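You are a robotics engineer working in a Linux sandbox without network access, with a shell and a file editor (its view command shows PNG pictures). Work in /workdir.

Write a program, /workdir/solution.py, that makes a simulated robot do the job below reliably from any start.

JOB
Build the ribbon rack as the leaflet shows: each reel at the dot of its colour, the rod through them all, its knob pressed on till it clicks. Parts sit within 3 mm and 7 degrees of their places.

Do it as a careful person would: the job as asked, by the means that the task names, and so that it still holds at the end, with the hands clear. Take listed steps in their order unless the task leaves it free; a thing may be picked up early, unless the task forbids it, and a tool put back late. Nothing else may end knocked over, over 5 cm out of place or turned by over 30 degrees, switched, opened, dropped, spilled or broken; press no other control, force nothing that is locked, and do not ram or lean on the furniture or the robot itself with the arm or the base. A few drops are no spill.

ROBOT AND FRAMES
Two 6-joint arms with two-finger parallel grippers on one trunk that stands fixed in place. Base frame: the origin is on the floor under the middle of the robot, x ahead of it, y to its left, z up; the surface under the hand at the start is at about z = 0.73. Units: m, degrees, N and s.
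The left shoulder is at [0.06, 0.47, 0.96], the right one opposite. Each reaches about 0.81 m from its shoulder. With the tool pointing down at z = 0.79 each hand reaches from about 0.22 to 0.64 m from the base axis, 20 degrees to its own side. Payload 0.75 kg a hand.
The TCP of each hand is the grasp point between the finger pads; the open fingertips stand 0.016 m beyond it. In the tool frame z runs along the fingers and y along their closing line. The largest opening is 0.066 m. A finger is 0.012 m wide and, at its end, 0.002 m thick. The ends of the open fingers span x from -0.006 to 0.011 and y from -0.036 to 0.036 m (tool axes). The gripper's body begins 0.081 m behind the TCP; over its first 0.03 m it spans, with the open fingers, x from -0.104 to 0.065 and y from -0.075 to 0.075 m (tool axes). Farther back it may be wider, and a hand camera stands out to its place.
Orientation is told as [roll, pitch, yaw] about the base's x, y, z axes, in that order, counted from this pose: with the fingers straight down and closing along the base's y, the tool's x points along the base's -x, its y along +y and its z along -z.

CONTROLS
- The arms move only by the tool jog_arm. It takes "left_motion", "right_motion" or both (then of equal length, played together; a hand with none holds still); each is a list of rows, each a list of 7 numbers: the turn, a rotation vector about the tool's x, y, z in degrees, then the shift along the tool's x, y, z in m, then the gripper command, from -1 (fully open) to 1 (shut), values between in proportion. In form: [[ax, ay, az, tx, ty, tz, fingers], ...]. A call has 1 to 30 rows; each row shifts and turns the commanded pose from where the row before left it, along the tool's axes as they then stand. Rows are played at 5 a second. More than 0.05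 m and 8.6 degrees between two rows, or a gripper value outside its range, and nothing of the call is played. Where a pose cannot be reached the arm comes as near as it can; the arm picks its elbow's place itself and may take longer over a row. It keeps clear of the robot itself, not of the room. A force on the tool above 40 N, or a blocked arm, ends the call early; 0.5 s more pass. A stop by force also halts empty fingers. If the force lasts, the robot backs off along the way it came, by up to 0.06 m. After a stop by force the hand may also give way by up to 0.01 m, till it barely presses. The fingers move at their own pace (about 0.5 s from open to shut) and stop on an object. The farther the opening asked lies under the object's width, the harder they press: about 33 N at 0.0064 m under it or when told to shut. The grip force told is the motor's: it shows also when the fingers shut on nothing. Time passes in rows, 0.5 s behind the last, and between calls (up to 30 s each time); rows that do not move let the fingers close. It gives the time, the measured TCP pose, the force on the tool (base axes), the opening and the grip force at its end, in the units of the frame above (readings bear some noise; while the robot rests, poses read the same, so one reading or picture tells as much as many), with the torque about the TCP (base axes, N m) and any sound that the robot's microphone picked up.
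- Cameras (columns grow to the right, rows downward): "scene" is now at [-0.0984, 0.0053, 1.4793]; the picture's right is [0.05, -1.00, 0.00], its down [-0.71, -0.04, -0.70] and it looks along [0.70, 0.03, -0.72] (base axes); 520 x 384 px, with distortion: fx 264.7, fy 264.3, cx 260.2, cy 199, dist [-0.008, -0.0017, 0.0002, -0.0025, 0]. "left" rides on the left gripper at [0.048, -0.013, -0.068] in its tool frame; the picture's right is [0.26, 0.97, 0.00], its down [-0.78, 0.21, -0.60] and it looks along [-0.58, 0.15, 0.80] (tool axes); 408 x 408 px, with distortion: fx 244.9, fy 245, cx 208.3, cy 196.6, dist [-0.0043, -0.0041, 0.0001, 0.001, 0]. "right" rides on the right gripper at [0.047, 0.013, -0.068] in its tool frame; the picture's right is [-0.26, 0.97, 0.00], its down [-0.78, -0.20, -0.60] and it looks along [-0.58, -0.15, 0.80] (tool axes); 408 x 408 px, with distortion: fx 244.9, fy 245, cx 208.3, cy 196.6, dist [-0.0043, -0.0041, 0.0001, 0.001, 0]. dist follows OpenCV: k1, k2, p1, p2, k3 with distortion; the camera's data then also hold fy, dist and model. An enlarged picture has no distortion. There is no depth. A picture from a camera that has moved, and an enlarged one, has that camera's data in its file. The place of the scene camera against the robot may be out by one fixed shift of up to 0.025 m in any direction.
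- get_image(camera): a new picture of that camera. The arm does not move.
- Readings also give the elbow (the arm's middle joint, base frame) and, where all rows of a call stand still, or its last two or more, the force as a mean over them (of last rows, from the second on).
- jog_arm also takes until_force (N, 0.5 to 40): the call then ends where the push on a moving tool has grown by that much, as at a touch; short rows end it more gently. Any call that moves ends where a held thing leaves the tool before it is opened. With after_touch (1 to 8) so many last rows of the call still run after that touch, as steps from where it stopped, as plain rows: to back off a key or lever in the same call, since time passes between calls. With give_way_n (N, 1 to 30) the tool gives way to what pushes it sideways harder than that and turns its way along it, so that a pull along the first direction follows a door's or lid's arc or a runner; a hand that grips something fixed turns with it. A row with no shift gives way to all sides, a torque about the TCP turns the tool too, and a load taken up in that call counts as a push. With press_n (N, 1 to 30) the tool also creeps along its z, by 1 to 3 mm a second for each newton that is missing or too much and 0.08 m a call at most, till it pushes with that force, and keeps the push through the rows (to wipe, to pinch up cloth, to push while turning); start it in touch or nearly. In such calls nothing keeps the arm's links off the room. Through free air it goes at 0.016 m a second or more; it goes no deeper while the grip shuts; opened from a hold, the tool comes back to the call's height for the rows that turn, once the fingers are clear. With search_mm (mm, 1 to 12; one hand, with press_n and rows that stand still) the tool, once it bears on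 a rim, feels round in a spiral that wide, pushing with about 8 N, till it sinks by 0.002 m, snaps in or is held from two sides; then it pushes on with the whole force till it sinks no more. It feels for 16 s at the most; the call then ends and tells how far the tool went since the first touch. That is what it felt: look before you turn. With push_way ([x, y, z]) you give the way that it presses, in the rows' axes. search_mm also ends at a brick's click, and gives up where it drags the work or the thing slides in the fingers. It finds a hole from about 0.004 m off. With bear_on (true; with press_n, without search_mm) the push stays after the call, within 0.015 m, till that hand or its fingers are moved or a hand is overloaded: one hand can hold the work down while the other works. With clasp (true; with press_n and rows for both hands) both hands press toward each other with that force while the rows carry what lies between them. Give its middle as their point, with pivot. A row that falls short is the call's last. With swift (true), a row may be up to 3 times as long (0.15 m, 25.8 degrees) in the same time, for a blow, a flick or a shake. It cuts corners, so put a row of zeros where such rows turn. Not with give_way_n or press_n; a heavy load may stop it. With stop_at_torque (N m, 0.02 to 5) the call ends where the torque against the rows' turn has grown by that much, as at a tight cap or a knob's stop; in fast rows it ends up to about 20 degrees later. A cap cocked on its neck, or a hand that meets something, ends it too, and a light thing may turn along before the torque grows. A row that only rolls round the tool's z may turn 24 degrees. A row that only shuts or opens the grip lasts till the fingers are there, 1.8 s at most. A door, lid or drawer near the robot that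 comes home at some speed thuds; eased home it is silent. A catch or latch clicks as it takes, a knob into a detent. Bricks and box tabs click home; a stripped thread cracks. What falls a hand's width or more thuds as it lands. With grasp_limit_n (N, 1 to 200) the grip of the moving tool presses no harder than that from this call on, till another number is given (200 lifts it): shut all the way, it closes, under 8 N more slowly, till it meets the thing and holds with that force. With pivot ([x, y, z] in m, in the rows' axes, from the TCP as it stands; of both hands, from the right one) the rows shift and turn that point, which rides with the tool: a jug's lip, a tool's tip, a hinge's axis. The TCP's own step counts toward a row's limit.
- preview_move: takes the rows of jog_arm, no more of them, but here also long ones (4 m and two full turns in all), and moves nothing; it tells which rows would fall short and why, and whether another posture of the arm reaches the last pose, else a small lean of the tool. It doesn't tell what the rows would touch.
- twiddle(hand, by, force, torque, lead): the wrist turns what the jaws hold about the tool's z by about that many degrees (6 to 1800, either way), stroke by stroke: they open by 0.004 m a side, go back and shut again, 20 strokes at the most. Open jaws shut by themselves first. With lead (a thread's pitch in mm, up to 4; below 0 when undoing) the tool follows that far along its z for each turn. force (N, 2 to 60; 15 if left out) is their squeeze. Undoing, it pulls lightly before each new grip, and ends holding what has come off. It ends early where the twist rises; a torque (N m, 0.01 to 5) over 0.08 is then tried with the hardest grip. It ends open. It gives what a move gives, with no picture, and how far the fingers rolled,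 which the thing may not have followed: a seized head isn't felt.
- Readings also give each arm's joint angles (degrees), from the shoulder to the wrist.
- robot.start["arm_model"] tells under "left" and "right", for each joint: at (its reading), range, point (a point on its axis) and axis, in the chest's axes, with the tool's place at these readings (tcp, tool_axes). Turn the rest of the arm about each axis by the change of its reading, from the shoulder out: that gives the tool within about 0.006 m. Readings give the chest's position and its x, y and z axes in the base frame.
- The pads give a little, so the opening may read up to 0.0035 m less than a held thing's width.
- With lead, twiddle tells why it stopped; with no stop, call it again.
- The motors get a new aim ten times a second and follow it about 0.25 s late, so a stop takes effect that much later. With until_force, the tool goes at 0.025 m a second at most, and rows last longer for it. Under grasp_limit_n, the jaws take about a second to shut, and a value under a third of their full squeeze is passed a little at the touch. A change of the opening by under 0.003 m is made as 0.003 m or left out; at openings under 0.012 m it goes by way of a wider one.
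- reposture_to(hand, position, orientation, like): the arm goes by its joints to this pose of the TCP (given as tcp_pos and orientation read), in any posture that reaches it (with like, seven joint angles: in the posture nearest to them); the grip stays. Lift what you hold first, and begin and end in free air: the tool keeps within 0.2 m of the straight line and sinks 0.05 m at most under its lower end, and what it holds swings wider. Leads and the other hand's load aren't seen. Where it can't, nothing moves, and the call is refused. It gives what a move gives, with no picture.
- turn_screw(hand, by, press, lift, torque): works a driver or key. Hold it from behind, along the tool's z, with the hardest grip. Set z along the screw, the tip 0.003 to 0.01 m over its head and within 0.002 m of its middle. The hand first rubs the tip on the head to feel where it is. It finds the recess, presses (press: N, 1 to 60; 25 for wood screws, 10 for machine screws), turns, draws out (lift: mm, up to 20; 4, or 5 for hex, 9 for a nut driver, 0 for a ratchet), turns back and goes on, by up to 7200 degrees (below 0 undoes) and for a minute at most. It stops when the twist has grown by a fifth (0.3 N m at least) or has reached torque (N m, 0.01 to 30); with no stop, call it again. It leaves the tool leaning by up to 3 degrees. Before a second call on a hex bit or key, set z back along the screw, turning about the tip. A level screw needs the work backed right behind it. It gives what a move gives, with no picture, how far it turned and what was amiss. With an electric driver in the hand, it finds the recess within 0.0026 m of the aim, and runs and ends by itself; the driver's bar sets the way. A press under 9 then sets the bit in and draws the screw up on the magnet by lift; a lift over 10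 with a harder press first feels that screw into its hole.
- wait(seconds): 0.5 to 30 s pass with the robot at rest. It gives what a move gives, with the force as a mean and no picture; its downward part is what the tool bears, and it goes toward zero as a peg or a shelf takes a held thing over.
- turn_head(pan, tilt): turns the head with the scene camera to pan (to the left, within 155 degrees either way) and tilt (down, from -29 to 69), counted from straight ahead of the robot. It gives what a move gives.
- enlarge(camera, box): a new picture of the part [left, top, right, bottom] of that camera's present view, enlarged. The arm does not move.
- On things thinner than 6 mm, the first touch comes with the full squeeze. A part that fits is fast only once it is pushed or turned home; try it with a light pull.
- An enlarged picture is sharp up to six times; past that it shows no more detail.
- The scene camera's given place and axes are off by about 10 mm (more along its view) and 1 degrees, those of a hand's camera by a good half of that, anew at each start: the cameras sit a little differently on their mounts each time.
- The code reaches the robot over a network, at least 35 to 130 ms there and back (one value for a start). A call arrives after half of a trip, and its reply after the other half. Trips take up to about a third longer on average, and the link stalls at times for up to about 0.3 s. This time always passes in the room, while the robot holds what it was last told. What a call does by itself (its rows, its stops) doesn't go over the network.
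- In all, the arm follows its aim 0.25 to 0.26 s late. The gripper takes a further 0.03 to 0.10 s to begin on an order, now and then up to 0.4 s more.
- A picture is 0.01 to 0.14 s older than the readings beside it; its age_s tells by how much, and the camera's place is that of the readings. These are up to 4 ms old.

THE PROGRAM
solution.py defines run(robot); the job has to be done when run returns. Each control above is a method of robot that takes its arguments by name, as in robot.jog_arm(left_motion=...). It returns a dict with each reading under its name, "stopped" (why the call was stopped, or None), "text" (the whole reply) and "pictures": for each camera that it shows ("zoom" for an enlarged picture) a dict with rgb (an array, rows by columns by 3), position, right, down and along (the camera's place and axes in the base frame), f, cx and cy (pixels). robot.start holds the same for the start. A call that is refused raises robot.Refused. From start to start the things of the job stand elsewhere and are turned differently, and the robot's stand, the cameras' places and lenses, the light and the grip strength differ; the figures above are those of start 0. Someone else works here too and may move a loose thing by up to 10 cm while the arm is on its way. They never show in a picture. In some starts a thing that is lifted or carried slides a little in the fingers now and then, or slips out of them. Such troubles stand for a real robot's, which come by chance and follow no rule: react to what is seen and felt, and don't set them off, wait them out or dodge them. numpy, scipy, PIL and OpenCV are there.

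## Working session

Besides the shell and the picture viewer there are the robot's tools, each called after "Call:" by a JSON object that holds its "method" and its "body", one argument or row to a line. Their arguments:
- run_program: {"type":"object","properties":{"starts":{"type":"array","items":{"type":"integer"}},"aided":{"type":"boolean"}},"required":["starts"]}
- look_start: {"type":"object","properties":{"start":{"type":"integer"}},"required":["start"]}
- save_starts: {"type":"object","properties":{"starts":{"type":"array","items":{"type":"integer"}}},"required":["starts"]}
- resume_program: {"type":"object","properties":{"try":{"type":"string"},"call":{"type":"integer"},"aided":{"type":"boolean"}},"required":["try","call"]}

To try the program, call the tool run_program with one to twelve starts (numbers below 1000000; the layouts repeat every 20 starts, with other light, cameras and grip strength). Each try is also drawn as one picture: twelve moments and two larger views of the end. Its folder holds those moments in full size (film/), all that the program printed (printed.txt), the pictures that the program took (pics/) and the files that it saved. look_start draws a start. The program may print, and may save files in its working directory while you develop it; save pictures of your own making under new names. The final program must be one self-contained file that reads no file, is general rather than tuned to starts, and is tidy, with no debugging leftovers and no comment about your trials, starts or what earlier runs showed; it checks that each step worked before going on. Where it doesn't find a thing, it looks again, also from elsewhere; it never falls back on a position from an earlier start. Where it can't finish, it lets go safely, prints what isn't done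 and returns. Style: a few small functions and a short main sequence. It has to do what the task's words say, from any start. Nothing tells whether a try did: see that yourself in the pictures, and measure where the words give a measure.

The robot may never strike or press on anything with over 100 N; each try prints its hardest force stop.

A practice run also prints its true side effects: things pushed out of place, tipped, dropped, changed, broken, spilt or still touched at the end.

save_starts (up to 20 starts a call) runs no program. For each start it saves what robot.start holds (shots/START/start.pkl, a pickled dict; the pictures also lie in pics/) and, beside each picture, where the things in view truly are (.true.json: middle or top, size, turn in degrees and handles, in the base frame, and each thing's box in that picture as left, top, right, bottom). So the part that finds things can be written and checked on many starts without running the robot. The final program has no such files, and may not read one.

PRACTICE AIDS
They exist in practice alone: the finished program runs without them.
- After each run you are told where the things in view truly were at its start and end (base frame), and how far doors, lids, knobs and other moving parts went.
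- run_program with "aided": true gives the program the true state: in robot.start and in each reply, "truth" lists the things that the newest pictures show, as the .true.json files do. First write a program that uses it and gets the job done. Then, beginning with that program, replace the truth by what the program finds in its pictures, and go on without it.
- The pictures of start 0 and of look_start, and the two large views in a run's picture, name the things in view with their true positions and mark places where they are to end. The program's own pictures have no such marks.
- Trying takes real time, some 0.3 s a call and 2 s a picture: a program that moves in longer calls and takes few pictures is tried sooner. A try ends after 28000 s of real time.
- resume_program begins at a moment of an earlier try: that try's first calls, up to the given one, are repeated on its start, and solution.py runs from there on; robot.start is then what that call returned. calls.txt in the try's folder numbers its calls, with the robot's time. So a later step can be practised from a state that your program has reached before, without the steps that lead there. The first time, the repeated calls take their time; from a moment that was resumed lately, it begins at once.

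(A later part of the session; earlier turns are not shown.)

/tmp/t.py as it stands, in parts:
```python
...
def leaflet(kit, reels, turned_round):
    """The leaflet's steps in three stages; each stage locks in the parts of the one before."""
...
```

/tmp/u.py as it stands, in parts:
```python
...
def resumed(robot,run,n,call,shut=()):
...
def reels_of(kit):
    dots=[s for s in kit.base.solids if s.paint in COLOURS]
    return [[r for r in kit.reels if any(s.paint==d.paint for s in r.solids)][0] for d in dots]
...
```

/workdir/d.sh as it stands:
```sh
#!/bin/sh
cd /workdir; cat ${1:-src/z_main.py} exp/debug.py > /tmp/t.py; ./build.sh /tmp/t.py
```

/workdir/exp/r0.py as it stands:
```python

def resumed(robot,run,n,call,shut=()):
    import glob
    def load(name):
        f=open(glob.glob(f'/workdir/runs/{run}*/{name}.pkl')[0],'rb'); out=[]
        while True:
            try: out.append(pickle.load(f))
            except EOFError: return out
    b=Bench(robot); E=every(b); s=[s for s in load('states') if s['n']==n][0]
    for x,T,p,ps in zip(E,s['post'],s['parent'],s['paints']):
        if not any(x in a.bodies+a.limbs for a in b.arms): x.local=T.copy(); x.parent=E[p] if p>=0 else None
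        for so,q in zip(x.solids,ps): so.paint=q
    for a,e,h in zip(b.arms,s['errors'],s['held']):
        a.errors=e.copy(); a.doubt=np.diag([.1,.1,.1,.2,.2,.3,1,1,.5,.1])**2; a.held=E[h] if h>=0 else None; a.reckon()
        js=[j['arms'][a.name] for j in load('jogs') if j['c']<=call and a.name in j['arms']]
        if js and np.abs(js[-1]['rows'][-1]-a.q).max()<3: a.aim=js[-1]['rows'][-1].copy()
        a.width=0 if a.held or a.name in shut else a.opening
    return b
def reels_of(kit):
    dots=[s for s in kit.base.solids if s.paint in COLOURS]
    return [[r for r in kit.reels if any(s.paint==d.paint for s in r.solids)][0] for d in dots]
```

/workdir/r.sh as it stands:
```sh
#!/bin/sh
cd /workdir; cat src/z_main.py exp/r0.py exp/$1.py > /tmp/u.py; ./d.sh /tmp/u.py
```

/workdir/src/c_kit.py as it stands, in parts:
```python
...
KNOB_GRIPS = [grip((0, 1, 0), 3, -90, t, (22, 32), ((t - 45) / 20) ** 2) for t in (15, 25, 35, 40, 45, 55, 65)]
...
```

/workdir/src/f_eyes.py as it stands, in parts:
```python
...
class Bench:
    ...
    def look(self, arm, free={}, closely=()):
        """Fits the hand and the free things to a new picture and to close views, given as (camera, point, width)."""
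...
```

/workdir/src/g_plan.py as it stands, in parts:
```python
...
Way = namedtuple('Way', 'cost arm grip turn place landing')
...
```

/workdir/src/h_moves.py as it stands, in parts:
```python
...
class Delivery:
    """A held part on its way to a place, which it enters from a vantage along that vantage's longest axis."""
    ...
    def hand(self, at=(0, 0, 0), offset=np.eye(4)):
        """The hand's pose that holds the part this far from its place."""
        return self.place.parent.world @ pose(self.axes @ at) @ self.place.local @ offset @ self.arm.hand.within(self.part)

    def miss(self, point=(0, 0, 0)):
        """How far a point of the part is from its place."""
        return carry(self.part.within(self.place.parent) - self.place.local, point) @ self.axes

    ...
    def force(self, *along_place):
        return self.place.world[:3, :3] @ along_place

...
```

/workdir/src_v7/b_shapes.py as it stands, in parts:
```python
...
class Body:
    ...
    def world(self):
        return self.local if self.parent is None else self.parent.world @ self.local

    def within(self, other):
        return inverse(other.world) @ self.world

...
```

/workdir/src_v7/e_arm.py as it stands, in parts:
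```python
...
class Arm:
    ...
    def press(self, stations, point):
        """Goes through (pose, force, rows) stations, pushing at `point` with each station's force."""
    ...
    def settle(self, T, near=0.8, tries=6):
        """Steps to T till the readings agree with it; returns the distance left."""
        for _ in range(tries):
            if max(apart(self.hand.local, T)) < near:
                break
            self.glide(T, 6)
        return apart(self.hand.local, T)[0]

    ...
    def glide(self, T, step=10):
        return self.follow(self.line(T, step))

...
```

```bash
cd /workdir && cat src/a_head.py src/c_kit.py
```

```text
"""Builds the ribbon rack: ends, dividers, reels, rod, knob and rails, in the leaflet's order.

The arms' own readings are too coarse for the fits, so every grasp and placement is steered by
eye: 3-D models of the mat, the parts and the fingers are fitted to the edges in the pictures.
Lengths are in millimetres and angles in degrees, except where the robot's controls are called.
"""
from collections import Counter, namedtuple
from contextlib import contextmanager, suppress
from functools import cache
from itertools import product

import cv2
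import numpy as np
from scipy.ndimage import binary_erosion, median
from scipy.optimize import linear_sum_assignment
from scipy.spatial import ConvexHull
from scipy.spatial.transform import Rotation

X, Y, Z = np.eye(3)
RANDOM = np.random.default_rng(0)


class Stuck(Exception):
    """A step could not be done."""


class Missing(Exception):
    """A thing is not where it was thought to be."""

    def __init__(self, thing):
        super().__init__(thing.name)
        self.thing = thing


# ---------------------------------------------------------------- poses

def pose(at=(0, 0, 0), turn=(0, 0, 0)):
    """A 4 x 4 pose from a position and a rotation vector."""
    T = np.eye(4)
    T[:3, :3] = cv2.Rodrigues(np.radians(np.array(turn, float)))[0]
    T[:3, 3] = at
    return T


def turned(axis, angle):
    return pose(turn=np.asarray(axis) * angle)


def raised(T, height):
    return pose(height * Z) @ T


def backed(T, way):
    return T @ pose(-way * Z)


def inverse(T):
    out = np.eye(4)
    out[:3, :3] = T[:3, :3].T
    out[:3, 3] = -T[:3, :3].T @ T[:3, 3]
    return out


def carry(T, points):
    return np.asarray(points, float) @ T[:3, :3].T + T[:3, 3]


def twist(T):
    """Position and rotation vector of a pose, as six numbers."""
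    return np.r_[T[:3, 3], Rotation.from_matrix(T[:3, :3]).as_rotvec(degrees=True)]


def poses_from(steps):
    """Poses from rows of six numbers: position and rotation vector."""
    poses = np.tile(np.eye(4), (len(steps), 1, 1))
    poses[:, :3, :3] = Rotation.from_rotvec(steps[:, 3:], degrees=True).as_matrix()
    poses[:, :3, 3] = steps[:, :3]
    return poses


def variations(*ranges):
    """Poses for all combinations of six ranges, each given as (half its width, its step) or 0."""
    axes = [np.arange(-r[0], r[0] + 1e-6, r[1]) if r else [0.0] for r in ranges]
    return poses_from(np.stack(np.meshgrid(*axes), -1).reshape(-1, 6))


def between(A, B, share):
    step = twist(inverse(A) @ B) * share
    return A @ pose(step[:3], step[3:])


def apart(A, B):
    """The distance and the angle between two poses."""
    step = twist(inverse(A) @ B)
    return np.linalg.norm(step[:3]), np.linalg.norm(step[3:])


def unit(v):
    return v / np.maximum(np.linalg.norm(v, axis=-1, keepdims=True), 1e-9)


# ---------------------------------------------------------------- the kit

MAT_HEIGHT, MAT_THICKNESS = 739.0, 9.0
SLOT_PITCH, SLOT_FLOOR, BASE_TOP, AXLE = 34.0, 20.0, 32.0, 60.0
ROD_TIP, ROD_NECK, ROD_BUTT = 122.0, -104.0, -122.0
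REEL_STANDS = [(x, y) for x in (-40.5, 84.5) for y in (230.3, 305.3, 380.3)]
COLOURS = [PAINT_NAMES.index(name) for name in ('red', 'pink', 'yellow', 'blue', 'purple', 'green')]


def plate_shape(paint):
    outline = [(-22, 0), (22, 0), (22, 48), (16, 54), (-16, 54), (-22, 48)]
    return [prism(outline, (-3, 3), paint), lathe([(-3.05, 4.9), (3.05, 4.9)], 'hole', at=(0, 0, 40), sides=20)]


def end_shape():
    pins = [lathe([(24, 2.5), (33, 2.5), (36, 1.2)], 'steel', 'z', (x, 0, 0), 12) for x in (-50, 50)]
    return plate_shape('brown') + [box((-58, 58), (-3, 3), (12.6, 24), 'brown')] + pins


def reel_shape():
    flanges = [lathe([(y * 12, 28), (y * 10.4, 28)], 'white') for y in (-1, 1)]
    rings = [lathe([(-12 - out, r), (12 + out, r)], paint)
             for out, r, paint in ((0.04, 21.9, 'dot'), (0.08, 14, 'white'), (0.12, 8, 'hole'))]
    return flanges + [lathe([(-10.4, 26.7), (10.4, 26.7)], 'dot')] + rings


def rod_shape():
    return [lathe([(ROD_NECK, 3.7), (ROD_TIP - 6, 3.7), (ROD_TIP, 1.4)], 'steel', sides=16),
            lathe([(ROD_BUTT, 8.5), (ROD_BUTT + 3, 11), (ROD_NECK - 2, 11), (ROD_NECK, 9)], 'brown', sides=24)]


def knob_shape():
    return [lathe([(-11, 10), (-10, 11), (8, 11), (11, 8)], 'red', sides=24),
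            lathe([(-11.05, 5.3), (0, 5.3)], 'hole', sides=16)]


def rail_shape():
    holes = [lathe([(-4.05, 3.5), (4.05, 3.5)], 'hole', 'z', (0, y, 0), 16) for y in (-102, 102)]
    return [box((-6, 6), (-114, 114), (-4, 4), 'brown')] + holes


def base_shape():
    """The base, with a row of dots on either side; the pictures tell which of the two rows is there."""
    solids = [box((-62, 62), (-125, 125), (2, BASE_TOP), 'wood')]
    solids += [box((-22.3, 22.3), slot_y(k) + np.array([-3.3, 3.3]), (31.9, 32.05), 'slot') for k in range(7)]
    for y in slot_y(np.arange(6) + 0.5):
        solids += [lathe([(31.9, 6.5), (32.05, 6.5)], 'dot', 'z', (x, y, 0), 20) for x in (-34, 34)]
        solids += [prism([(s * 9.5, 32), (s * 24, 32), (s * 24, 39.3), (s * 20.8, 39.3)], (y - 11, y + 11), 'wood')
                   for s in (-1, 1)]
    return solids


def slot_y(k):
    return (k - 3) * SLOT_PITCH


def mat_body():
    """The mat with its grid; the origin is in the middle of its top."""
    layers = ((-0.8, 0), 'mat'), ((-9, -0.8), 'wood')
    mat = Body('mat', [box((-164.7, 164.7), (-439.7, 439.7), zs, paint, 3) for zs, paint in layers],
               local=pose((400, 0, MAT_HEIGHT)))
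    grid = [(x, y, 0, *Y, *Z, *Z) for x in range(-150, 151, 50) for y in range(-424, 425, 3)]
    grid += [(x, y, 0, *X, *Z, *Z) for y in range(-425, 426, 50) for x in range(-149, 150, 3)]
    mat.edges = np.vstack([mat.edges, grid])
    return mat


def holders_shape():
    solids = [box((63.2, 127.2), (-411.8, -179.8), (0, 10), 'wood'), box((-101.8, -37.8), (-359.9, -229.9), (0, 10), 'wood')]
    solids += [box((-62, -38), (y - 7, y + 7), (0, 18), 'unknown') for y in (-76, 70)]
    solids += [box((x - 11, x + 11), (y - 6, y + 6), (0, 12), 'unknown') for x in (-97.7, -141.9) for y in (-60, 60)]
    solids += [box((x - 22, x + 22), (y - 12, y + 12), (0, 7), 'unknown') for x, y in REEL_STANDS]
    return solids + [box((-138, -110), (201, 221), (0, 5), 'unknown')]


FINGERS_DOWN = np.diag([-1.0, 1.0, -1.0, 1.0])
Grip = namedtuple('Grip', 'pose across opening cost')


def post(at, heading, tilt):
    """A hand's pose with the fingers tilted from straight down toward the heading."""
    return pose(at) @ turned(Z, heading) @ turned(Y, -tilt) @ FINGERS_DOWN


def grip(point, depth, heading, tilt, widths, cost, roll=np.eye(4)):
    """The fingertips `depth` beyond a point of a part; at heading 0 they close along the part's y."""
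    return Grip(pose(point) @ roll @ post((0, 0, 0), heading, tilt) @ pose((-2.8, 0, depth - 16)), *widths, cost)


# For each kind of part: the grips to fit it with, and further ones to pick it up however it has fallen.
PLATE_GRIPS = [grip((0, 0, 30), 0, 0, t, (6, 20), ((t - 35) / 25) ** 2) for t in (0, 10, 20, 28, 35, 42, 50, 57)]
PLATE_SPARE = [grip((0, 0, 32), 0, 0, t, (6, 20), 1) for t in (-70, -45, -20, 70)]
PLATE_SPARE += [grip((0, 0, 27), 0, 0, t, (6, 20), 2) for t in (-135, -100, 100, 135, 180)]
PLATE_SPARE += [grip((0, 0, z), 1.6 - 4.4 * abs(np.cos(np.radians(t))), 90, s * t, (44, 56), 1) for s in (-1, 1)
                for z, t in [*product((41, 33), (38, 45, 52, 60, 68, 78, 90)), *product((42,), (102, 114, 125, 135))]]
PLATE_SPARE += [grip((0, 0, 27), 1.6 - 4.4 * abs(np.sin(np.radians(t))), 0, t, (54, 66), 2, turned(X, s * 90))
                for s in (-1, 1) for t in (-35, 0, 35)]
CROSSBAR_GRIPS = [grip((x, 0, 18.3), 1.6 - 5.2 * abs(np.sin(np.radians(t))), 0, t, (11, 22), 2, turned(X, s * 90))
                  for x in (-35, 35) for s in (-1, 1) for t in (-40, -20, 0, 20, 40)]
REEL_GRIPS = [grip((0, 0, 0), 8, 90, t, (54, 66), ((t - 10) / 40) ** 2) for t in range(-40, 41, 8)]
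REEL_SPARE = [grip((0, 0, 0), 4, 90, s * t, (54, 66), 1) for s in (-1, 1) for t in (48, 56, 64, 72, 80, 90)]
REEL_SPARE += [grip((0, 0, 20), 6, 0, 0, (24, 36), 1)]
ROD_GRIPS = [grip((0, -115, 0), 7, 90, t, (22, 32), ((t - 25) / 20) ** 2) for t in (5, 12, 18, 25, 32, 40)]
ROD_SPARE = [grip((0, y, 0), depth, 90, t, (7, 18), 2 - depth / 4) for y in (-85, -30, 30) for t in (-25, 0, 25) for depth in (2.5, 5)]
BACKING_GRIPS = [grip((0, -116, 0), 5, 90, t, (22, 32), ((t - 60) / 20) ** 2) for t in (30, 40, 50, 60)]
KNOB_GRIPS = [grip((0, 1, 0), 3, -90, t, (22, 32), ((t - 45) / 20) ** 2) for t in (15, 25, 35, 40, 45, 55, 65)]
HEAD_PUSHES = [grip((0, ROD_BUTT - 3, -3), 0, 90, t, (0, 0), ((t - 55) / 15) ** 2) for t in (40, 48, 55, 62)]
KNOB_PUSHES = [grip((0, 14.5, -3), 0, -90, t, (0, 0), ((t - 55) / 15) ** 2) for t in (40, 48, 55, 62)]
KNOB_SPARE = [grip((0, 0, 0), 3, -90, t, (22, 32), 1) for t in (-90, -70, -55, -45, -30, -15, 0, 78, 90)]
RAIL_GRIPS = [grip((0, y, 0), 3 - t / 20, 90, t, (12, 18), (y / 90) ** 2 + (t / 40) ** 2 + lean / 5, turned(Y, lean))
              for y in (0, -40, -78, -105) for t in (0, 15, 25, 35, 42) for lean in (0, 8)]
RAIL_SPARE = [grip((0, y, 0), 3, 90, t, (8, 18), 1, turned(Y, 90)) for y in (0, -40, -78) for t in (-20, 0, 20)]
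RAIL_SPARE += [grip((0, -105, 0), 0, 90, t, (across, 20), 3, turned(Y, roll + lean)) for t in (35, 52)
               for across, roll in ((12, 0), (8, 90)) for lean in (-12, 0, 12)]


class Place(Body):
    """Where a part may be set, on the mat or on the base, and what that adds to the cost of its way."""

    def __init__(self, parent, local, cost=0):
        super().__init__('place', (), parent, local)
        self.cost = cost


class Part(Body):
    """A piece of the kit, with the ways to hold it and the turns that leave it looking the same."""

    def __init__(self, name, solids, mat, at, grips=(), spare=(), spins=1, reversible=True):
        super().__init__(name, solids, mat, pose(at))
        self.grips, self.spare, self.last_place = grips, spare, None
        self.corners = np.vstack([solid.corners for solid in solids])
        self.middle, self.size = (self.corners.min(0) + self.corners.max(0)) / 2, np.ptp(self.corners, axis=0).max()
        self.turns = np.array([turned(Y, 360 * k / spins) @ turned(Z, 180 * n)
                               for k in range(spins) for n in range(1 + reversible)])

    def miss(self, place):
        """How far the part is from a place, as shift and turn, taken in the nearest of its like poses."""
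        misses = self.within(place) @ self.turns
        return twist(misses[np.trace(misses, axis1=1, axis2=2).argmax()])

    def sits(self, place, shift=4.0, turn=7.0):
        miss = np.abs(self.miss(place))
        return miss[:3].max() < shift and miss[3:].max() < turn

    def skin(self):
        """Points spread over the part's surface, each with its normal and its paint."""
        alone, rows = [Body(self.name, self.solids)], []
        for turn in (Rotation.create_group('I') * Rotation.from_rotvec((0.3, 0.2, 0))).as_rotvec(degrees=True):
            frame = pose(self.middle, turn) @ pose(-3000 * Z)
            rays = unit(np.c_[RANDOM.uniform(-0.6, 0.6, (3000, 2)) * self.size, np.full(3000, 3000)])
            depth, paint, normal, _ = cast(alone, frame, rays)
            hit = paint > DOT
            rows.append(np.c_[carry(frame, rays[hit] * depth[hit, None]), normal[hit] @ frame[:3, :3].T, paint[hit]])
        return RANDOM.permutation(np.vstack(rows))[:4000].astype(np.float32)


class Kit:
    """Every thing of the job, first where the mat's holders would have it."""

    def __init__(self):
        self.mat = mat = mat_body()
        leaflet = prism([(200, -9), (330, -9), (330, 260), (290, 260)], (-290, 290), 'unknown')
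        self.table = Body('table', [box((-185, 320), (-500, 460), (-40, -9), 'wood', 500), leaflet], mat)
        self.holders = Body('holders', holders_shape(), mat)
        self.base = Part('base', base_shape(), mat, (70, 0, 0), reversible=False)
        self.ends = [Part('end', end_shape(), mat, (-69.8, y, 0), PLATE_GRIPS, PLATE_SPARE + CROSSBAR_GRIPS)
                     for y in (-249.9, -339.9)]
        self.dividers = [Part('divider', plate_shape('white'), mat, (95.2, -199.8 - 48 * k, 0), PLATE_GRIPS, PLATE_SPARE)
                         for k in range(5)]
        self.reels = [Part('reel', reel_shape(), mat, (x, y, 28), REEL_GRIPS, REEL_SPARE, 48) for x, y in REEL_STANDS]
        self.rod = Part('rod', rod_shape(), mat, (-50.4, -0.5, 16), ROD_GRIPS, ROD_SPARE, 36, False)
        self.knob = Part('knob', knob_shape(), mat, (-124, 211.4, 11), KNOB_GRIPS, KNOB_SPARE, 36, False)
        self.knob.clicked = False
        self.rails = [Part('rail', rail_shape(), mat, (x, 0, 11), RAIL_GRIPS, RAIL_SPARE, 2) for x in (-97.7, -141.9)]
        self.parts = self.ends + self.dividers + self.reels + [self.rod, self.knob] + self.rails
        self.things = [mat, self.holders, self.base] + self.parts

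    def on_base(self, x, y, z, turn=0):
        return Place(self.base, turned(Z, turn) @ pose((x, y, z)))


def finger_shape(side):
    """One finger, with its tip's inner face at y = 0."""
    corners = [(x, y, 16) for x in (-2.1, 7.8) for y in (-0.1, 1.7)]
    corners += [(19, 5.8, -45.6), (19.9, 29.5, -46.1), (-23.3, 5.8, -42.6), (-23.3, 29.5, -42.6)]
    return [Solid(np.array(corners) * (1, side, 1), 'black', 1.0),
            lathe([(side * 7, 13), (side * 34, 13)], 'unknown', at=(17, 0, -49), sides=10),
            box((-25, 22), (side * 7, side * 40), (-81, -42), 'unknown')]


def finger_pair(opening, hand=None):
    return [Body('finger', finger_shape(side), hand, pose(side * opening / 2 * Y)) for side in (-1, 1)]


def palm_shape():
    """The gripper's body, its bracket, the camera and the wrist, in the tool's frame."""
    return [box((-30, 35), (-75, 75), (-150, -81), 'unknown'), box((-106, -30), (-26, 26), (-150, -81), 'unknown'),
            box((35, 66), (-30, 30), (-105, -60), 'unknown'), box((-35, 35), (-35, 35), (-235, -150), 'unknown')]
```

```bash
cd /workdir && cat src/f_eyes.py src/g_plan.py; python3 t64.py 050 2>&1 | tail -50
```

```text
# ---------------------------------------------------------------- looking

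TRUNK = Body('trunk', [box((-200, 165), (-560, 560), (700, 835), 'unknown', 500)])

# How far a body may have shifted and turned along its own axes since it was last seen.
RESTING, SLIDING = [1.5, 1.5, 1.5, 1, 1, 1], [1.5, 1.5, 0, 0, 0, 0.7]
IN_HAND, STEADY = [1.5, 0.4, 1.5, 1, 2, 1], [0.5, 0.5, 0.5, 0.1, 0.1, 0.1]


class Bench:
    """The robot, the kit and what is known of where everything is."""

    def __init__(self, robot):
        self.kit = Kit()
        reading = robot.wait(seconds=0.5)
        self.left, self.right = self.arms = Arm(robot, 'left', 1, reading), Arm(robot, 'right', -1, reading)
        self.left.mate, self.right.mate = self.right, self.left
        self.head = Camera(robot, 'scene')
        self.views, self.lost = [], []

    @property
    def things(self):
        return [thing for thing in self.kit.things if thing not in self.lost]

    @property
    def bodies(self):
        return [self.kit.table] + self.things + [body for arm in self.arms for body in arm.bodies + arm.limbs]

    def surroundings(self, *but):
        return Bulk([body for body in [TRUNK, self.kit.table] + self.things if body not in but])

    def find_mat(self):
        """Sweeps the head's picture for the laid-out mat, from several heights; returns whether its edges bear the pose out."""
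        kit, view, tries = self.kit, self.head.view(), []
        bodies, laid_out = [TRUNK, kit.table] + kit.things, [kit.mat, kit.holders] + kit.parts
        free, middle = {kit.mat: [20, 20, 0, 0, 0, 3], self.head: [3, 3, 10, 1, 1, 1]}, pose((430, 0, MAT_HEIGHT))
        for height in range(-60, 61, 20):
            restore(free, (middle, raised(self.head.given, height)))
            for shifts, turns, width in ((200, 8), (8, 4), 4), ((16, 2), (3, 1), 2):
                sweep(view, bodies, laid_out, kit.mat, kit.mat.local @ variations(shifts, shifts, 0, 0, 0, turns), width)
            fit = Fit([view], bodies, free, laid_out, (7, 4, 3))
            tries.append((fit.agreement()[0], [body.local for body in free]))
        share, best = max(tries, key=lambda t: t[0])
        restore(free, best)
        return share > 0.45

    def find_base(self):
        """Sweeps a closer picture for the base; returns whether its edges bear the pose out."""
        base, before = self.kit.base, self.kit.base.local
        rack = [thing for thing in self.things if thing.rides_on(base)]
        view = self.head.close_view(base.world[:3, 3], 650)
        Fit([view], self.bodies, {self.head: [1, 1, 1, 0.2, 0.2, 0.2]}, [self.kit.mat, self.kit.holders], (7, 4, 3))
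        for shifts, turns, width in ((120, 5), (36, 4), 4), ((12, 1.5), (6, 1), 2.5):
            sweep(view, self.bodies, rack, base, base.local @ variations(shifts, shifts, 0, 0, 0, turns), width)
        share, total = Fit([view], self.bodies, {base: [5, 5, 0, 0, 0, 3]}, rack, (7, 4, 3)).agreement(base)
        if share < 0.65 or total < 40:
            base.local = before
        return base.local is not before

    def calibrate(self, arm, shots):
        """Finds how the hand's camera sits from (view, fingers) pairs; returns whether the last two bear it out."""
        walls = [box((-900, 900), (-900, 900), (300, 310), 'white', 500), box((-310, -300), (-900, 900), (-900, 900), 'white', 500)]
        backdrop, camera = [Body('backdrop', walls, arm.hand)], arm.camera
        shifted, tries = variations((18, 2), (18, 2), (18, 2), 0, 0, 0) @ camera.given, []
        for (view, fingers), width in product(shots, (9, 5)):
            camera.local = camera.given
            sweep(view, fingers + backdrop, fingers, camera, shifted, width)
            Fit([view], fingers + backdrop, {camera: [6, 6, 6, 0.5, 0.5, 0.5]}, fingers)
            tries.append((sum(sweep(v, f + backdrop, f, camera, camera.local[None], 2) for v, f in shots), camera.local))
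        camera.local = max(tries, key=lambda t: t[0])[1]
        fits = [Fit([v], f + backdrop, {camera: [1, 1, 1, 0.2, 0.2, 0.2]}, f, (3,)) for v, f in shots[-2:]]
        return all(fit.agreement()[0] > 0.8 for fit in fits)

    def look(self, arm, free={}, closely=()):
        """Fits the hand and the free things to a new picture and to close views, given as (camera, point, width)."""
        view, spread = arm.camera.view(), arm.spread()
        if spread[3:].max() > 1.5:
            turns = arm.camera.local @ variations(0, 0, 0, (10, 1), (10, 1), (6, 2)) @ inverse(arm.camera.local)
            sweep(view, self.bodies, self.things, arm.hand, arm.hand.local @ turns, 5)
        self.views = [view] + [camera.close_view(point, width) for camera, point, width in closely]
        carriers = {arm.hand: spread, **{camera.parent or camera: STEADY for camera, _, _ in closely}}
        Fit(self.views, self.bodies, carriers, [thing for thing in self.things if thing is not arm.held], (12, 7))
        carriers[arm.hand] = np.minimum(spread, 2)
        fit = Fit(self.views, self.bodies, {**carriers, **free}, self.things, (7, 4, 3))
        for body in free:
            fit = self.regain(fit, {**carriers, **free}, body, arm.held if body is arm.grasp else body)
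        if fit.agreement()[0] > 0.5:
            arm.learn(fit.covariance[:6, :6])
        else:
            arm.reckon()
        return fit

    def regain(self, fit, free, body, thing):
        """Sweeps for a thing that fits badly and may have slid, where it rests or in the fingers; returns the best fit."""
        share, total = fit.agreement(thing)
        if share > 0.45 or total < 20:
            return fit
        if body is thing:
            at = pose(carry(body.local, body.middle))
            slides = at @ variations((15, 1.5), (15, 1.5), 0, 0, 0, (12, 1.5)) @ inverse(at) @ body.local
        else:
            slides = variations((12, 1.5), 0, (12, 1.5), 0, (30, 2), 0) @ body.local
        before = [b.local for b in free]
        tries = [(max(share + 0.2, 0.5), fit, before)]
        for view in self.views:
            sweep(view, self.bodies, [thing], body, slides, 3)
            fit = Fit(self.views, self.bodies, free, self.things, (7, 4, 3))
            share, found = fit.agreement(thing)
            tries.append((share * min(1, 1.5 * found / total), fit, [b.local for b in free]))
            restore(free, before)
        _, fit, best = max(tries, key=lambda t: t[0])
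        restore(free, best)
        return fit

    def check(self, arm, free, closely=()):
        """Looks, and raises Missing if the base or another of the free things is not there."""
        before = [body.local for body in free]
        fit = self.look(arm, free, closely)
        for thing in self.things:
            if thing in free and fit.denies(thing):
                restore(free, before)
                raise Missing(thing)
        return fit


def restore(bodies, locals_):
    for body, local in zip(bodies, locals_):
        body.local = local


def sunk(poses, points):
    """How far these points, at each of these poses in the mat's frame, would lie under the mat or the table beside it."""
    at = points @ np.swapaxes(poses[..., :3, :3], -1, -2) + poses[..., None, :3, 3]
    beside = (np.abs(at[..., :2]) > (163, 438)).any(-1)
    return np.maximum(0, (-at[..., 2] - MAT_THICKNESS * beside).max(-1))


def likely_poses(part, skin, sightings, guesses):
    """The poses of a part that the sightings bear out best, from the guesses, from random hints and from their turnings."""
    to_middle, back = pose(part.middle), pose(-part.middle)
    faces = poses_from(np.c_[np.zeros((24, 3)), Rotation.create_group('O').as_rotvec(degrees=True)])

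    def support(poses, points):
        depth = sunk(inverse(part.parent.world) @ poses, skin[:60, :3])
        return sum(sighting.support(skin[:points], poses) for sighting in sightings) - np.maximum(depth - 4, 0) / 10

    def climb(poses):
        for scale in np.geomspace(6, 0.5, 14):
            steps = RANDOM.normal(size=(len(poses), 24, 6)) * (RANDOM.random((len(poses), 24, 6)) < 0.6)
            steps[:, 0] = 0
            steps *= scale * np.r_[1, 1, 1, np.full(3, 130 / part.size)]
            tries = poses[:, None] @ to_middle @ poses_from(steps.reshape(-1, 6)).reshape(-1, 24, 4, 4) @ back
            scores = support(tries.reshape(-1, 4, 4), int(150 + 150 / scale)).reshape(-1, 24)
            poses = tries[np.arange(len(poses)), scores.argmax(1)]
        return poses[np.argsort(-support(poses, 2000))]

    yaws = poses_from(np.outer(RANDOM.uniform(0, 360, 4000), np.eye(6)[5]))
    leans = poses_from(np.outer(np.maximum(RANDOM.uniform(-45, 45, 4000), 0), np.eye(6)[3]))
    seeds = np.vstack([sighting.hints(skin, yaws @ leans @ faces[RANDOM.integers(24, size=4000)]) for sighting in sightings])
    poses = climb(np.vstack([guesses, distinct(part, seeds[np.argsort(-support(seeds, 60))[:600]], 40)]))
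    for _ in range(2):
        turnings = distinct(part, poses, 2)[:, None] @ to_middle @ faces @ back
        poses = climb(distinct(part, np.vstack([poses[:12], *turnings]), 40))
    return distinct(part, climb(poses[:12]), 6)


def distinct(part, poses, most):
    """The first of these poses, leaving out those that look like an earlier one."""
    kept = poses[:1]
    for T in poses[1:]:
        misses = (np.linalg.inv(kept) @ T)[:, None] @ part.turns
        alike = (np.trace(misses, axis1=2, axis2=3) > 3.9) & (np.linalg.norm(misses[..., :3, 3], axis=2) < 10)
        if not alike.any():
            kept = np.vstack([kept, [T]])
        if len(kept) == most:
            break
    return kept


def best_fit(bench, part, skin, sightings, poses):
    """Fits the part's edges from each of these poses and keeps the best; returns how sure that is, from 0 to 1."""
    bulk, others, tries = Bulk([part], part.world), bench.surroundings(part), []
    for T in poses:
        part.local = inverse(part.parent.world) @ T
        for reaches in (12, 7), (7, 4, 3):
            fit = Fit(bench.views, bench.bodies + [part], {part: [4, 4, 4, 10, 10, 10]}, [part], reaches)
        share, total = fit.agreement(faint=True)
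        sunk_or_afloat = max(0, sunk(part.local, part.corners) - 1, bulk.gap(part.world, others, 30) - 4)
        sureness = share * total / (total + 30) - sunk_or_afloat / 10
        support = sum(sighting.support(skin, part.world[None])[0] for sighting in sightings[-6:])
        tries.append((sureness + support / 4, sureness * (support > 0.3), part.local))
    _, sureness, part.local = max(tries, key=lambda t: t[0])
    part.local = raised(part.local, sunk(part.local, part.corners))
    return sureness


# ---------------------------------------------------------------- choosing grips and ways

Way = namedtuple('Way', 'cost arm grip turn place landing')


@cache
def hand_bulks(opening):
    """The fingers, and the palm both at a grip and drawn back from it."""
    return Bulk(finger_pair(opening)), Bulk([Body('palm', palm_shape(), local=pose(-way * Z)) for way in (0, 35)])


def stance(arm, poses, opening, others, slack=0):
    """The cost and the number of the best of these hand poses that is in reach and leaves room, less the slack."""
    fingers, palm = hand_bulks(opening)
    costs = np.where(poses[:, 2, 2] < -0.2, arm.strain(poses), np.inf) + 0.5 * np.abs(poses[:, 2, 1])
    best = np.inf, 0
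    for k in np.argsort(costs):
        if costs[k] >= best[0]:
            break
        room = palm.gap(poses[k], others)
        if room > 2:
            room = min(room, 2.5 * (fingers.gap(poses[k], others, 5) + slack))
        if room > 2 and costs[k] + 6 / room - 0.5 < best[0]:
            best = costs[k] + 6 / room - 0.5, k
    return best


def first_leg(bench, part, goal, stops, grips, spare=(), slack=0):
    """The first leg of the easiest way to the goal, by stops where the part changes hands or grips if need be."""
    others, places = bench.surroundings(part), [part, goal, *stops]
    holds = [(arm, grip, n >= len(grips)) for arm in bench.arms if not arm.held for n, grip in enumerate([*grips, *spare])]
    stances = np.array([[stance(arm, place.world @ part.turns @ grip.pose, grip.opening, others, slack * (place is part))
                         for arm, grip, _ in holds] for place in places])
    extra = [[np.inf if is_spare and place.parent is bench.kit.base else grip.cost + 1.5 for _, grip, is_spare in holds]
             for place in places]
    extra += np.array([[0 if place is part else place.cost] for place in places])
    legs = stances[:, None, :, 0] + (stances[..., 0] + extra)[None]
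    legs[:, 0] = np.inf
    to_go = np.where(np.arange(len(places)) == 1, 0, np.inf)
    for _ in range(4):
        to_go = np.minimum(to_go, (legs.min(2) + to_go).min(1))
    costs = legs[0] + to_go[:, None]
    place, hold = np.unravel_index(costs.argmin(), costs.shape)
    (arm, grip, _), (taking, setting) = holds[hold], part.turns[stances[[0, place], hold, 1].astype(int)]
    return Way(costs.min(), arm, grip, taking, places[place], places[place].world @ setting @ grip.pose)


def on_the_spot(bench, part, grips):
    """The easiest of these grips on a part that stays where it is."""
    way = first_leg(bench, part, Place(part.parent, part.local), (), grips)
    if way.cost == np.inf:
        raise Stuck(f'no hand can get at the {part.name}')
    return way


def room_map(bench, part):
    """For each millimetre of the mat and a rim round it, the distance to the nearest other thing or to that rim's edge."""
    free = np.pad(np.ones((348, 898), np.uint8), 1)
    for thing in set(bench.things) - {part, bench.kit.mat}:
        for solid in thing.solids:
            pixels = carry(thing.within(bench.kit.mat), solid.corners)[:, 1::-1] + (450, 175)
            cv2.fillConvexPoly(free, cv2.convexHull(pixels.astype(np.int32)), 0)
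    return cv2.distanceTransform(free, cv2.DIST_L2, 3)


def clearings(bench, part):
    """The roomiest spots in each field of the mat where the part can rest, or from where a rail tips onto its broad side."""
    standing, lying, tipping, rolling = ((0, 0, 0), 0, 2), ((90, 0, 0), 0, 2), ((0, 48, 0), 5, 2), ((0, 0, 0), 0, 8)
    postures = {'end': (standing, lying), 'divider': (standing, lying), 'knob': (lying, rolling),
                'rail': (tipping if abs(part.world[2, 0]) > 0.7 else standing,)}
    room, cloud, places = room_map(bench, part), Bulk([part], part.world).cloud, []
    fields = [np.mgrid[x:x + 100:10, y:y + 100:10].reshape(2, -1).T for x in (-135, -35) for y in range(-395, 395, 100)]
    for tilt, height, cost in postures.get(part.name, (standing,)):
        for T in distinct(part, np.array([turned(Z, yaw) @ pose(turn=tilt) for yaw in range(0, 360, 45)]), 8):
            T = pose(-carry(T, part.middle) * (1, 1, 0) + (height - carry(T, cloud)[:, 2].min()) * Z) @ T
            for spots in fields:
                pixels = np.clip(spots[:, None] + carry(T, cloud)[:, :2] + (175, 450), 0, (349, 899)).astype(int)
                gaps = room[pixels[..., 0], pixels[..., 1]].min(1)
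                best = (np.minimum(gaps, 35) - np.linalg.norm(spots, axis=1) / 8).argmax()
                if gaps[best] >= 10:
                    places.append(Place(bench.kit.mat, pose((*spots[best], 0)) @ T, cost))
    return [place for place in places if not part.sits(place)]


def plan(bench, part, goal, stops):
    """How to take the part next and where to set it; one that lies awkwardly goes by way of the mat."""
    way = first_leg(bench, part, goal, stops, part.grips)
    for slack, bearable in (1, 14), (2.5, 99), (6, 99):
        if way.cost > bearable:
            way = first_leg(bench, part, goal, stops + clearings(bench, part), part.grips, part.spare, slack)
    if way.cost == np.inf:
        raise Stuck(f'no hand can bring the {part.name} to its place')
    return way


def clear_path(bench, arm, T):
    """Joint angles along the lowest way to T that keeps the hand and its load clear."""
    moving = arm.bodies + ([arm.held] if arm.held else [])
    hand, others = Bulk(moving, arm.hand.world), Bulk([b for b in bench.bodies + [TRUNK] if b not in moving + arm.limbs])
    needed = min(hand.gap(P, others, 20) for P in (arm.hand.local, T)) * 0.8
    paths = []
    for lift in (0, 25, 50, 80, 120, 170):
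        stops = [raised(arm.hand.local, lift), raised(T, lift), T] if lift else [T]
        stops = [arm.q] + [arm.joints(arm.within_reach(P)) for P in stops]
        path = np.vstack([arm.arc(a, b) for a, b in zip(stops, stops[1:])])
        room = min(hand.gap(arm.tool(q), others, 20) for q in np.vstack([path, (path[1:] + path[:-1]) / 2]))
        paths.append((room, path))
        if room >= needed:
            break
    return max(paths, key=lambda path: path[0])[1]


050_start200 
   push 2.6 backer yaw -0.3 at [-1.3 56.2] yields [ 0.1 -0.3 -0 ] F[-2.5, 1.9, 0.1] start [ 0.4 18.7 -0.5] end [ 0.3  4.2 -0.3]
050_start201 
   push 2.9 backer yaw 0.1 at [-0.5 57.5] yields [-0.3 -0.2 -0 ] F[-3.6, -2.8, 1.2] start [ 0.3 18.9 -0.5] end [-0.9  4.5 -0.3]
050_start202 
   push 2.2 backer yaw 0.2 at [ 0.1 56.1] yields [ 1  -1.8 -0.3] F[-11.4, 12.1, 8.3] start [-0.6 17.7  0.1] end [ 1.7 11.2 -0.6]
   push 2.6 backer yaw -0.2 at [ 0.7 55 ] yields [ 0.1 -0.1 -0.1] F[-3.1, 2.6, 0.4] start [-0.1 17.3  0.4] end [1.9 4.7 0.2]
050_start203 
   push 2.4 backer yaw 0.4 at [-0.5 57.3] yields [-1  -0.7 -0.1] F[-3.9, -3.3, 1.3] start [-0.3 17.8 -0.1] end [-2.4  3.9  2 ]
050_start204 
050_start205 
   push 5.6
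   push 3.6 backer yaw 0.1 at [-0.2 57 ] yields [ 1.5 -2  -0.4] F[-9.7, 9.4, 6.8] start [ 0.1 18.5 -0.2] end [ 2.2 10.8 -0.4]
   push 4.0 backer yaw 0.1 at [ 0.5 57.1] yields [ 0.3 -0.7 -0.1] F[-3.7, 2.4, 1.4] start [-0.3 18.1  0.5] end [ 1.5  4.8 -0.2]
050_start206 
   push 3.5 backer yaw 0.3 at [ 0.4 57.1] yields [ 1.1 -2.8 -0.1] F[-8.8, 12.1, 8.2] start [ 0.2 18.4 -0.2] end [ 1.8 10.3 -0.1]
   push 3.3 backer yaw 0.4 at [ 0.8 56.4] yields [ 0.3 -0.6 -0.1] F[-4.7, 5.4, 4.8] start [ 0.3 17.4 -0.1] end [ 1.6  4.1 -0 ]
050_start207 
   push 2.2 backer yaw -0.1 at [-0  56.8] yields [ 0.6 -0.9  0.3] F[-4.4, 5.1, 2.6] start [ 0.2 19  -0.7] end [ 1.3  3.9 -0.2]
050_start208 
   push 3.7 backer yaw 0.1 at [ 1.2 58.1] yields [ 0.9 -1.5  0.2] F[-10.8, 10.8, 6.5] start [-1.3 18.7 -0.1] end [ 3  14.6 -1.1]
   push 0.9 backer yaw -0.3 at [ 1  58.2] yields [ 0.8 -2.5 -0.3] F[-11.0, 9.5, 7.8] start [-0.1 18.2 -0.2] end [ 2.6 12.2 -0.4]
   push 0.7 backer yaw -0.4 at [ 1.6 57.4] yields [ 0.6 -2.3 -0.2] F[-10.7, 9.9, 6.2] start [-1  18.1 -0.9] end [ 2.1 10.6  0.2]
   push 1.2 backer yaw -0.1 at [ 1.8 57.7] yields [ 0.6 -1.9  0.1] F[-10.6, 9.6, 6.8] start [ 0.4 18.4  0.5] end [ 1.7 10.9  0.1]
   push 1.4 backer yaw -0.3 at [ 3.6 57.6] yields [ 0.1 -0.1 -0.1] F[-2.2, 2.7, 1.8] start [ 0.2 18.6  0.1] end [ 1   4.8 -0 ]
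050_start209 
   push 2.2 backer yaw -0.2 at [-2.2 56.6] yields [ 1.5 -2.4 -0.3] F[-6.3, 7.3, 5.4] start [-0.2 17.7 -1 ] end [ 2.3 10.1 -0.5]
   push 1.8 backer yaw -0.8 at [-1.5 55.4] yields [-0.1 -0.2  0 ] F[-3.8, 3.3, 1.1] start [ 0.5 18.4  0.1] end [ 1.2  4.2 -0.2]
050_start210 
   push 2.1 backer yaw -0.1 at [ 0.7 57.3] yields [ 0.9 -2.7 -0.2] F[-9.9, 10.9, 6.5] start [-0.4 17.8 -0.1] end [ 2  11  -0.9]
   push 2.7 backer yaw 0.4 at [ 0.9 57.3] yields [ 0.3 -0.2 -0 ] F[-4.4, 4.4, 2.3] start [-0.9 18.3 -0.5] end [ 0.8  4.7 -0.2]
050_start211 
   push 3.4 backer yaw 0.3 at [-0.3 56.1] yields [ 1.8 -3.6 -0.2] F[-8.4, 11.5, 5.8] start [-0.2 18.9  0.6] end [ 2.6  9.2 -0.4]
   push 3.5 backer yaw 0.6 at [ 0.5 56.1] yields [ 1  -1.3  0.1] F[-4.7, 6.3, 2.3] start [-0.4 17.7 -0.4] end [ 1.6  3.4 -0.3]
```

```bash
cd /workdir && grep -n "" runs/050_start208/log.txt | sed -n '/ s17[6-9] \| s18[0-9] /p' | cut -c1-200 | head -20; sed -n 775,795p runs/050_start208/calls.txt | cut -c1-160; cat exp/debug.py | head -80
```

```text
243:  s176 c767 grasp l 0.89 | hand 1.3/0.3 | knob 0.5/0.3 (1.00 20) | base 0.7/0.1 (1.00 69)
244:  s177 c769 grasp l 0.87 | hand 0.4/0.1 | knob 0.4/0.2 (1.00 25) | base 0.2/0.0 (0.97 36)
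246:  s178 c774 take l 0.76 | hand 0.4/0.2 | knob 0.8/0.1 (0.74 31) | base 0.0/0.0 (0.00 0)
247:  s179 c780 attempt l 0.85 | hand 0.4/0.2 | grasp 0.8/0.6 (0.73 85) | base 0.4/0.0 (0.97 304) miss [-2.8 38.4 15.4  0.3  0.5 -0.4]
248:  s180 c782 grasp r 0.65 | hand 1.5/0.5 | rod 0.2/0.1 (0.00 0) | base 0.6/0.1 (0.93 82)
249:  s181 c784 grasp r 0.72 | hand 0.6/0.1 | rod 0.1/0.1 (0.00 0) | base 0.5/0.1 (0.96 91)
251:  s182 c793 slip_on_knob l 0.85 | hand 0.2/0.0 | grasp 0.2/0.7 (0.87 54) | base 0.5/0.1 (0.97 353) miss [ 0.3 23.7 -0.8 -0.3 -0.1 -0.0]
252:  s183 c800 slip_on_knob l 0.85 | hand 0.8/0.1 | grasp 0.2/0.1 (0.82 57) | base 0.1/0.0 (0.98 353) miss [ 2.8 14.7 -1.0  0.4  0.5  0.3]
253:  s184 c808 attempt l 0.88 | hand 0.3/0.1 | grasp 0.1/0.2 (0.66 59) | base 0.1/0.0 (0.96 305) miss [ 0.2 40.5 18.0 -0.0 -0.6 -0.1]
254:  s185 c810 grasp r 0.62 | hand 1.0/0.2 | rod 0.5/0.3 (0.00 0) | base 0.4/0.0 (0.92 79)
255:  s186 c812 grasp r 0.68 | hand 0.8/0.1 | rod 0.3/0.1 (0.00 0) | base 0.4/0.1 (0.87 95)
257:  s187 c822 slip_on_knob l 0.86 | hand 0.4/0.1 | grasp 0.1/0.4 (0.78 59) | base 0.5/0.1 (0.99 342) miss [-0.1 24.0  0.7 -0.3 -0.4 -0.0]
258:  s188 c829 slip_on_knob l 0.81 | hand 0.6/0.1 | grasp 0.2/0.1 (0.95 55) | base 0.1/0.0 (0.99 369) miss [ 2.5 12.2 -0.3  0.6  0.5  0.2]
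259:  s189 c837 attempt l 0.88 | hand 0.3/0.1 | grasp 0.1/0.2 (0.57 61) | base 0.1/0.0 (0.98 297) miss [-1.5 40.7 17.9  0.2  0.0 -0.1]
775 1037.6 s jog_arm
776 1039.0 s jog_arm
777 1041.6 s jog_arm
778 1041.7 s get_image
779 1041.8 s enlarge
780 1041.9 s enlarge
781 1047.1 s jog_arm
782 1047.2 s get_image
783 1049.5 s jog_arm
784 1049.6 s get_image
785 1051.6 s jog_arm
786 1052.8 s jog_arm
787 1054.0 s jog_arm
788 1055.8 s jog_arm
789 1056.8 s jog_arm
790 1058.2 s jog_arm
791 1058.3 s get_image
792 1058.4 s enlarge
793 1058.5 s enlarge
794 1061.9 s jog_arm
795 1062.9 s jog_arm

# ---- debugging wrappers (practice only)
import sys,time,pickle,traceback
PICS=[0]; STATES=open('states.pkl','wb'); JOGS=open('jogs.pkl','wb'); LAST=[None]; FINDS=open('finds.pkl','wb')
def every(b): return [b.kit.table]+b.kit.things+[x for a in b.arms for x in a.bodies+a.limbs]+[b.head]+[x for a in b.arms for x in (a.camera,a.grasp)]
np.set_printoptions(precision=1,suppress=True,linewidth=220,floatmode='fixed')
SHOT=[0]; CALLS=[0]; LOGF=open('log.txt','w'); T0=time.time()
def log(*a): print(*a,file=LOGF,flush=True)
def shot(name,fit,sc=1.25):
    ims=[]
    for m in fit.marks:
        v=m.view; k=sc*408/max(v.size)
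        im=cv2.resize(v.rgb.clip(0,255).astype(np.uint8),None,fx=k,fy=k,interpolation=cv2.INTER_CUBIC)
        px=v.project(m.in_camera()); ok=(m.weight>0.1)&(np.abs(m.misses())<1.2)
        for p,g in zip(px,ok): cv2.circle(im,tuple(np.round(((p+0.5)*k-0.5)*16).astype(int)),13,(0,255,0) if g else (255,0,255),-1,cv2.LINE_AA,4)
        ims.append(cv2.copyMakeBorder(im,0,max(0,510-im.shape[0]),0,0,0)[:510])
    if ims: cv2.imwrite('s%03d_%s.jpg'%(SHOT[0],name),np.hstack(ims)[...,::-1],[cv2.IMWRITE_JPEG_QUALITY,85])
class Counting:
    def __init__(s,r): s.r=r; s.start=r.start; s.Refused=r.Refused
    def __getattr__(s,n):
        def f(**k):
            CALLS[0]+=1; r=getattr(s.r,n)(**k)
            PICS[0]+=len(r.get('pictures',()))
            if r.get('truth'): LAST[0]=r['truth']
            extra=[l for l in r['text'].split('\n') if n in('jog_arm','wait') and not l.startswith(('t:','left_','right_','chest','head','stops so far','left joints','right joints'))and 'joints allow' not in l]
            if extra and any(e.strip() for e in extra): log('   TEXT',CALLS[0],' | '.join(extra)[:300])
            return r
        return f
_jog=jog
def jog(aims,**kw):
    before={a.name:(a.q.copy(),a.aim.copy()) for a in aims}
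    r=_jog(aims,**kw); who=[sys._getframe(k).f_code.co_name for k in range(1,6) ]
    pickle.dump(dict(c=CALLS[0],t=r['t'],who=who,arms={a.name:dict(q0=before[a.name][0],aim0=before[a.name][1],rows=np.array(v),q=a.q.copy(),mate=a.mate.q.copy(),force=r[a.name+'_wrist_force'],held=a.held and a.held.name,opening=a.opening) for a,v in aims.items()}),JOGS); JOGS.flush()
    if len(aims)==2: log('   both c%d'%CALLS[0],r['left_wrist_force'],r['right_wrist_force'],r.get('heard'),r['stopped'])
    return r
_look=Bench.look
def look(self,arm,free={},*a,**k):
    before={b:b.local.copy() for b in [arm.hand,*free]}
    E=every(self); pre=[b.local.copy() for b in E]; pic=PICS[0]; spread=arm.spread()
    fit=_look(self,arm,free,*a,**k)
    pickle.dump(dict(n=SHOT[0]+1,pic=pic,arm=arm.name,pre=pre,post=[b.local.copy() for b in E],parent=[E.index(b.parent) if b.parent else -1 for b in E],spread=spread,lost=[E.index(b) for b in self.lost],
        errors=[x.errors.copy() for x in self.arms],free={E.index(b):v for b,v in free.items()},cams=[v.camera.name for v in self.views],paints=[[s.paint for s in b.solids] for b in E],held=[E.index(x.held) if x.held else -1 for x in self.arms]),STATES); STATES.flush()
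    SHOT[0]+=1; fr=sys._getframe(1); job=None
    while fr.f_code.co_name in('look','check'):
        if isinstance(fr.f_locals.get('self'),Delivery): job=fr.f_locals['self']
        fr=fr.f_back
    who=fr.f_code.co_name
    s='  s%03d c%d %s %s %.2f'%(SHOT[0],CALLS[0],who,arm.name[0],fit.agreement()[0])
    for b,T in before.items():
        t=twist(inverse(T)@b.local); shown=arm.held if b is arm.grasp else b
        s+=' | %s %.1f/%.1f'%(b.name,np.linalg.norm(t[:3]),np.linalg.norm(t[3:]))
        if b is not arm.hand and shown is not None: s+=' (%.2f %d)'%fit.agreement(shown)
    if job: s+=' miss %s'%np.r_[job.miss(),job.part.miss(job.place)[3:]]
    log(s); shot(who,fit); return fit
Bench.look=look
def traced(name,say,owner=None):
    f=getattr(owner,name) if owner else globals()[name]
    def g(*a,**k):
        try: r=f(*a,**k)
        except (Stuck,Missing) as e:
            log('!!',name,'c%d %ds'%(CALLS[0],time.time()-T0),type(e).__name__,e); raise
        s=say(r,*a)
        if s is not None: log(name,'c%d %ds'%(CALLS[0],time.time()-T0),s)
        return r
    if owner: setattr(owner,name,g)
    else: globals()[name]=g
def where(p): return '%s %s'%(p.parent.name,twist(p.local))
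traced('plan',lambda w,b,p,*a:'%s cost %.1f'%(p.name,w.cost)+' %s tilt %d across %d at %s -> %s'%(w.arm.name,np.degrees(np.arccos(-w.grip.pose[2,2])),w.grip.across,w.grip.pose[:3,3],where(w.place)))
traced('grasp',lambda r,b,p,w:'%s open %.1f grip err %s'%(p.name,w.arm.opening,twist(inverse(p.world@w.turn@w.grip.pose)@w.arm.hand.world)))
traced('put',lambda r,b,a,pl:'%s base %s'%([(p.name,p.miss(pl)) for p in b.kit.parts if p.sits(pl,10,30)],twist(b.kit.base.local)[[0,1,5]]))
traced('colour_costs',lambda r,b,spots,m:' '.join('%s%.2f/%.2f'%(PAINT_NAMES[COLOURS[c[COLOURS].argmin()]][:2],c[COLOURS].min(),c[WOOD]) for c in r))
traced('match_reels',lambda r,b:'%s %s'%([b.kit.reels.index(x) for x in r[0]],r[1]))
traced('draw_base',lambda r,b:None)
traced('find_base',lambda r,b:'%s %s'%(r,twist(b.kit.base.local)[[0,1,5]]),Bench)
traced('find_mat',lambda r,b:'%s %s'%(r,twist(b.kit.mat.local)[[0,1,5]]),Bench)
traced('calibrate',lambda r,b,a,v:'%s %s'%(r,a.camera.local[:3,3]),Bench)
traced('press_home',lambda r,b:'ok %s'%where(b.kit.knob))
traced('inspect',lambda r,*a:'ok')
traced('set_aside',lambda r,*a:'ok')
traced('locate_part',lambda r,b,p:'%s %s world middle %s'%(p.name,where(p),carry(p.world,p.middle)))
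```

```bash
cd /workdir && cat > exp/r11.py <<'EOF'
def run(robot):
    b=resumed(robot,'050_start208',181,787,shut=('right',)); kit=b.kit
    stages=leaflet(kit,reels_of(kit),False); goal=stages[2][0].goal
    b.left.way=Way(0,b.left,KNOB_GRIPS[3],np.eye(4),goal,b.left.hand.local)
    job=Delivery(b,b.left,goal); arm,backer=b.left,b.right; mouth=(0,-10,0)
    backer.press([(backer.hand.local, job.force(0, 4, 0), 5)], backer.hand.local[:3, 3]); backer.glide(backer.hand.local)
    V={'A':((0,18,0),(0,1,0)),'B':((0,18,1),(0,1,1)),'C':((0,19,0.7),(-2,1,1.5)),'D':((-0.7,18,0.5),(-3,1,2.5))}
    for n in range(5):
        for name,(a,z) in V.items():
            arm.glide(job.hand((0,40,10)),8); arm.glide(job.hand((0,24,0)),8); job.look(mouth,mouth)
            arm.settle(job.hand(a),1.0,12); m0=job.miss(mouth)
            y0=backer.hand.within(kit.rod)[:3,3]
            r=arm.glide(job.hand(z),2); m1=job.miss(mouth); y1=backer.hand.within(kit.rod)[:3,3]
            s='%s start %s end %s F %s yields %s'%(name,m0,m1,r['left_wrist_force'],y1-y0)
            if m1[1]>7:
                r=arm.press([(arm.hand.local,job.force(0,-5,0),4)],kit.knob.world[:3,3]); s+=' press %s %s'%(job.miss(mouth),r['left_wrist_force'])
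            print(s); arm.glide(job.hand((0,24,0)),4)
EOF
./r.sh r11
```

```text
(no output)
```

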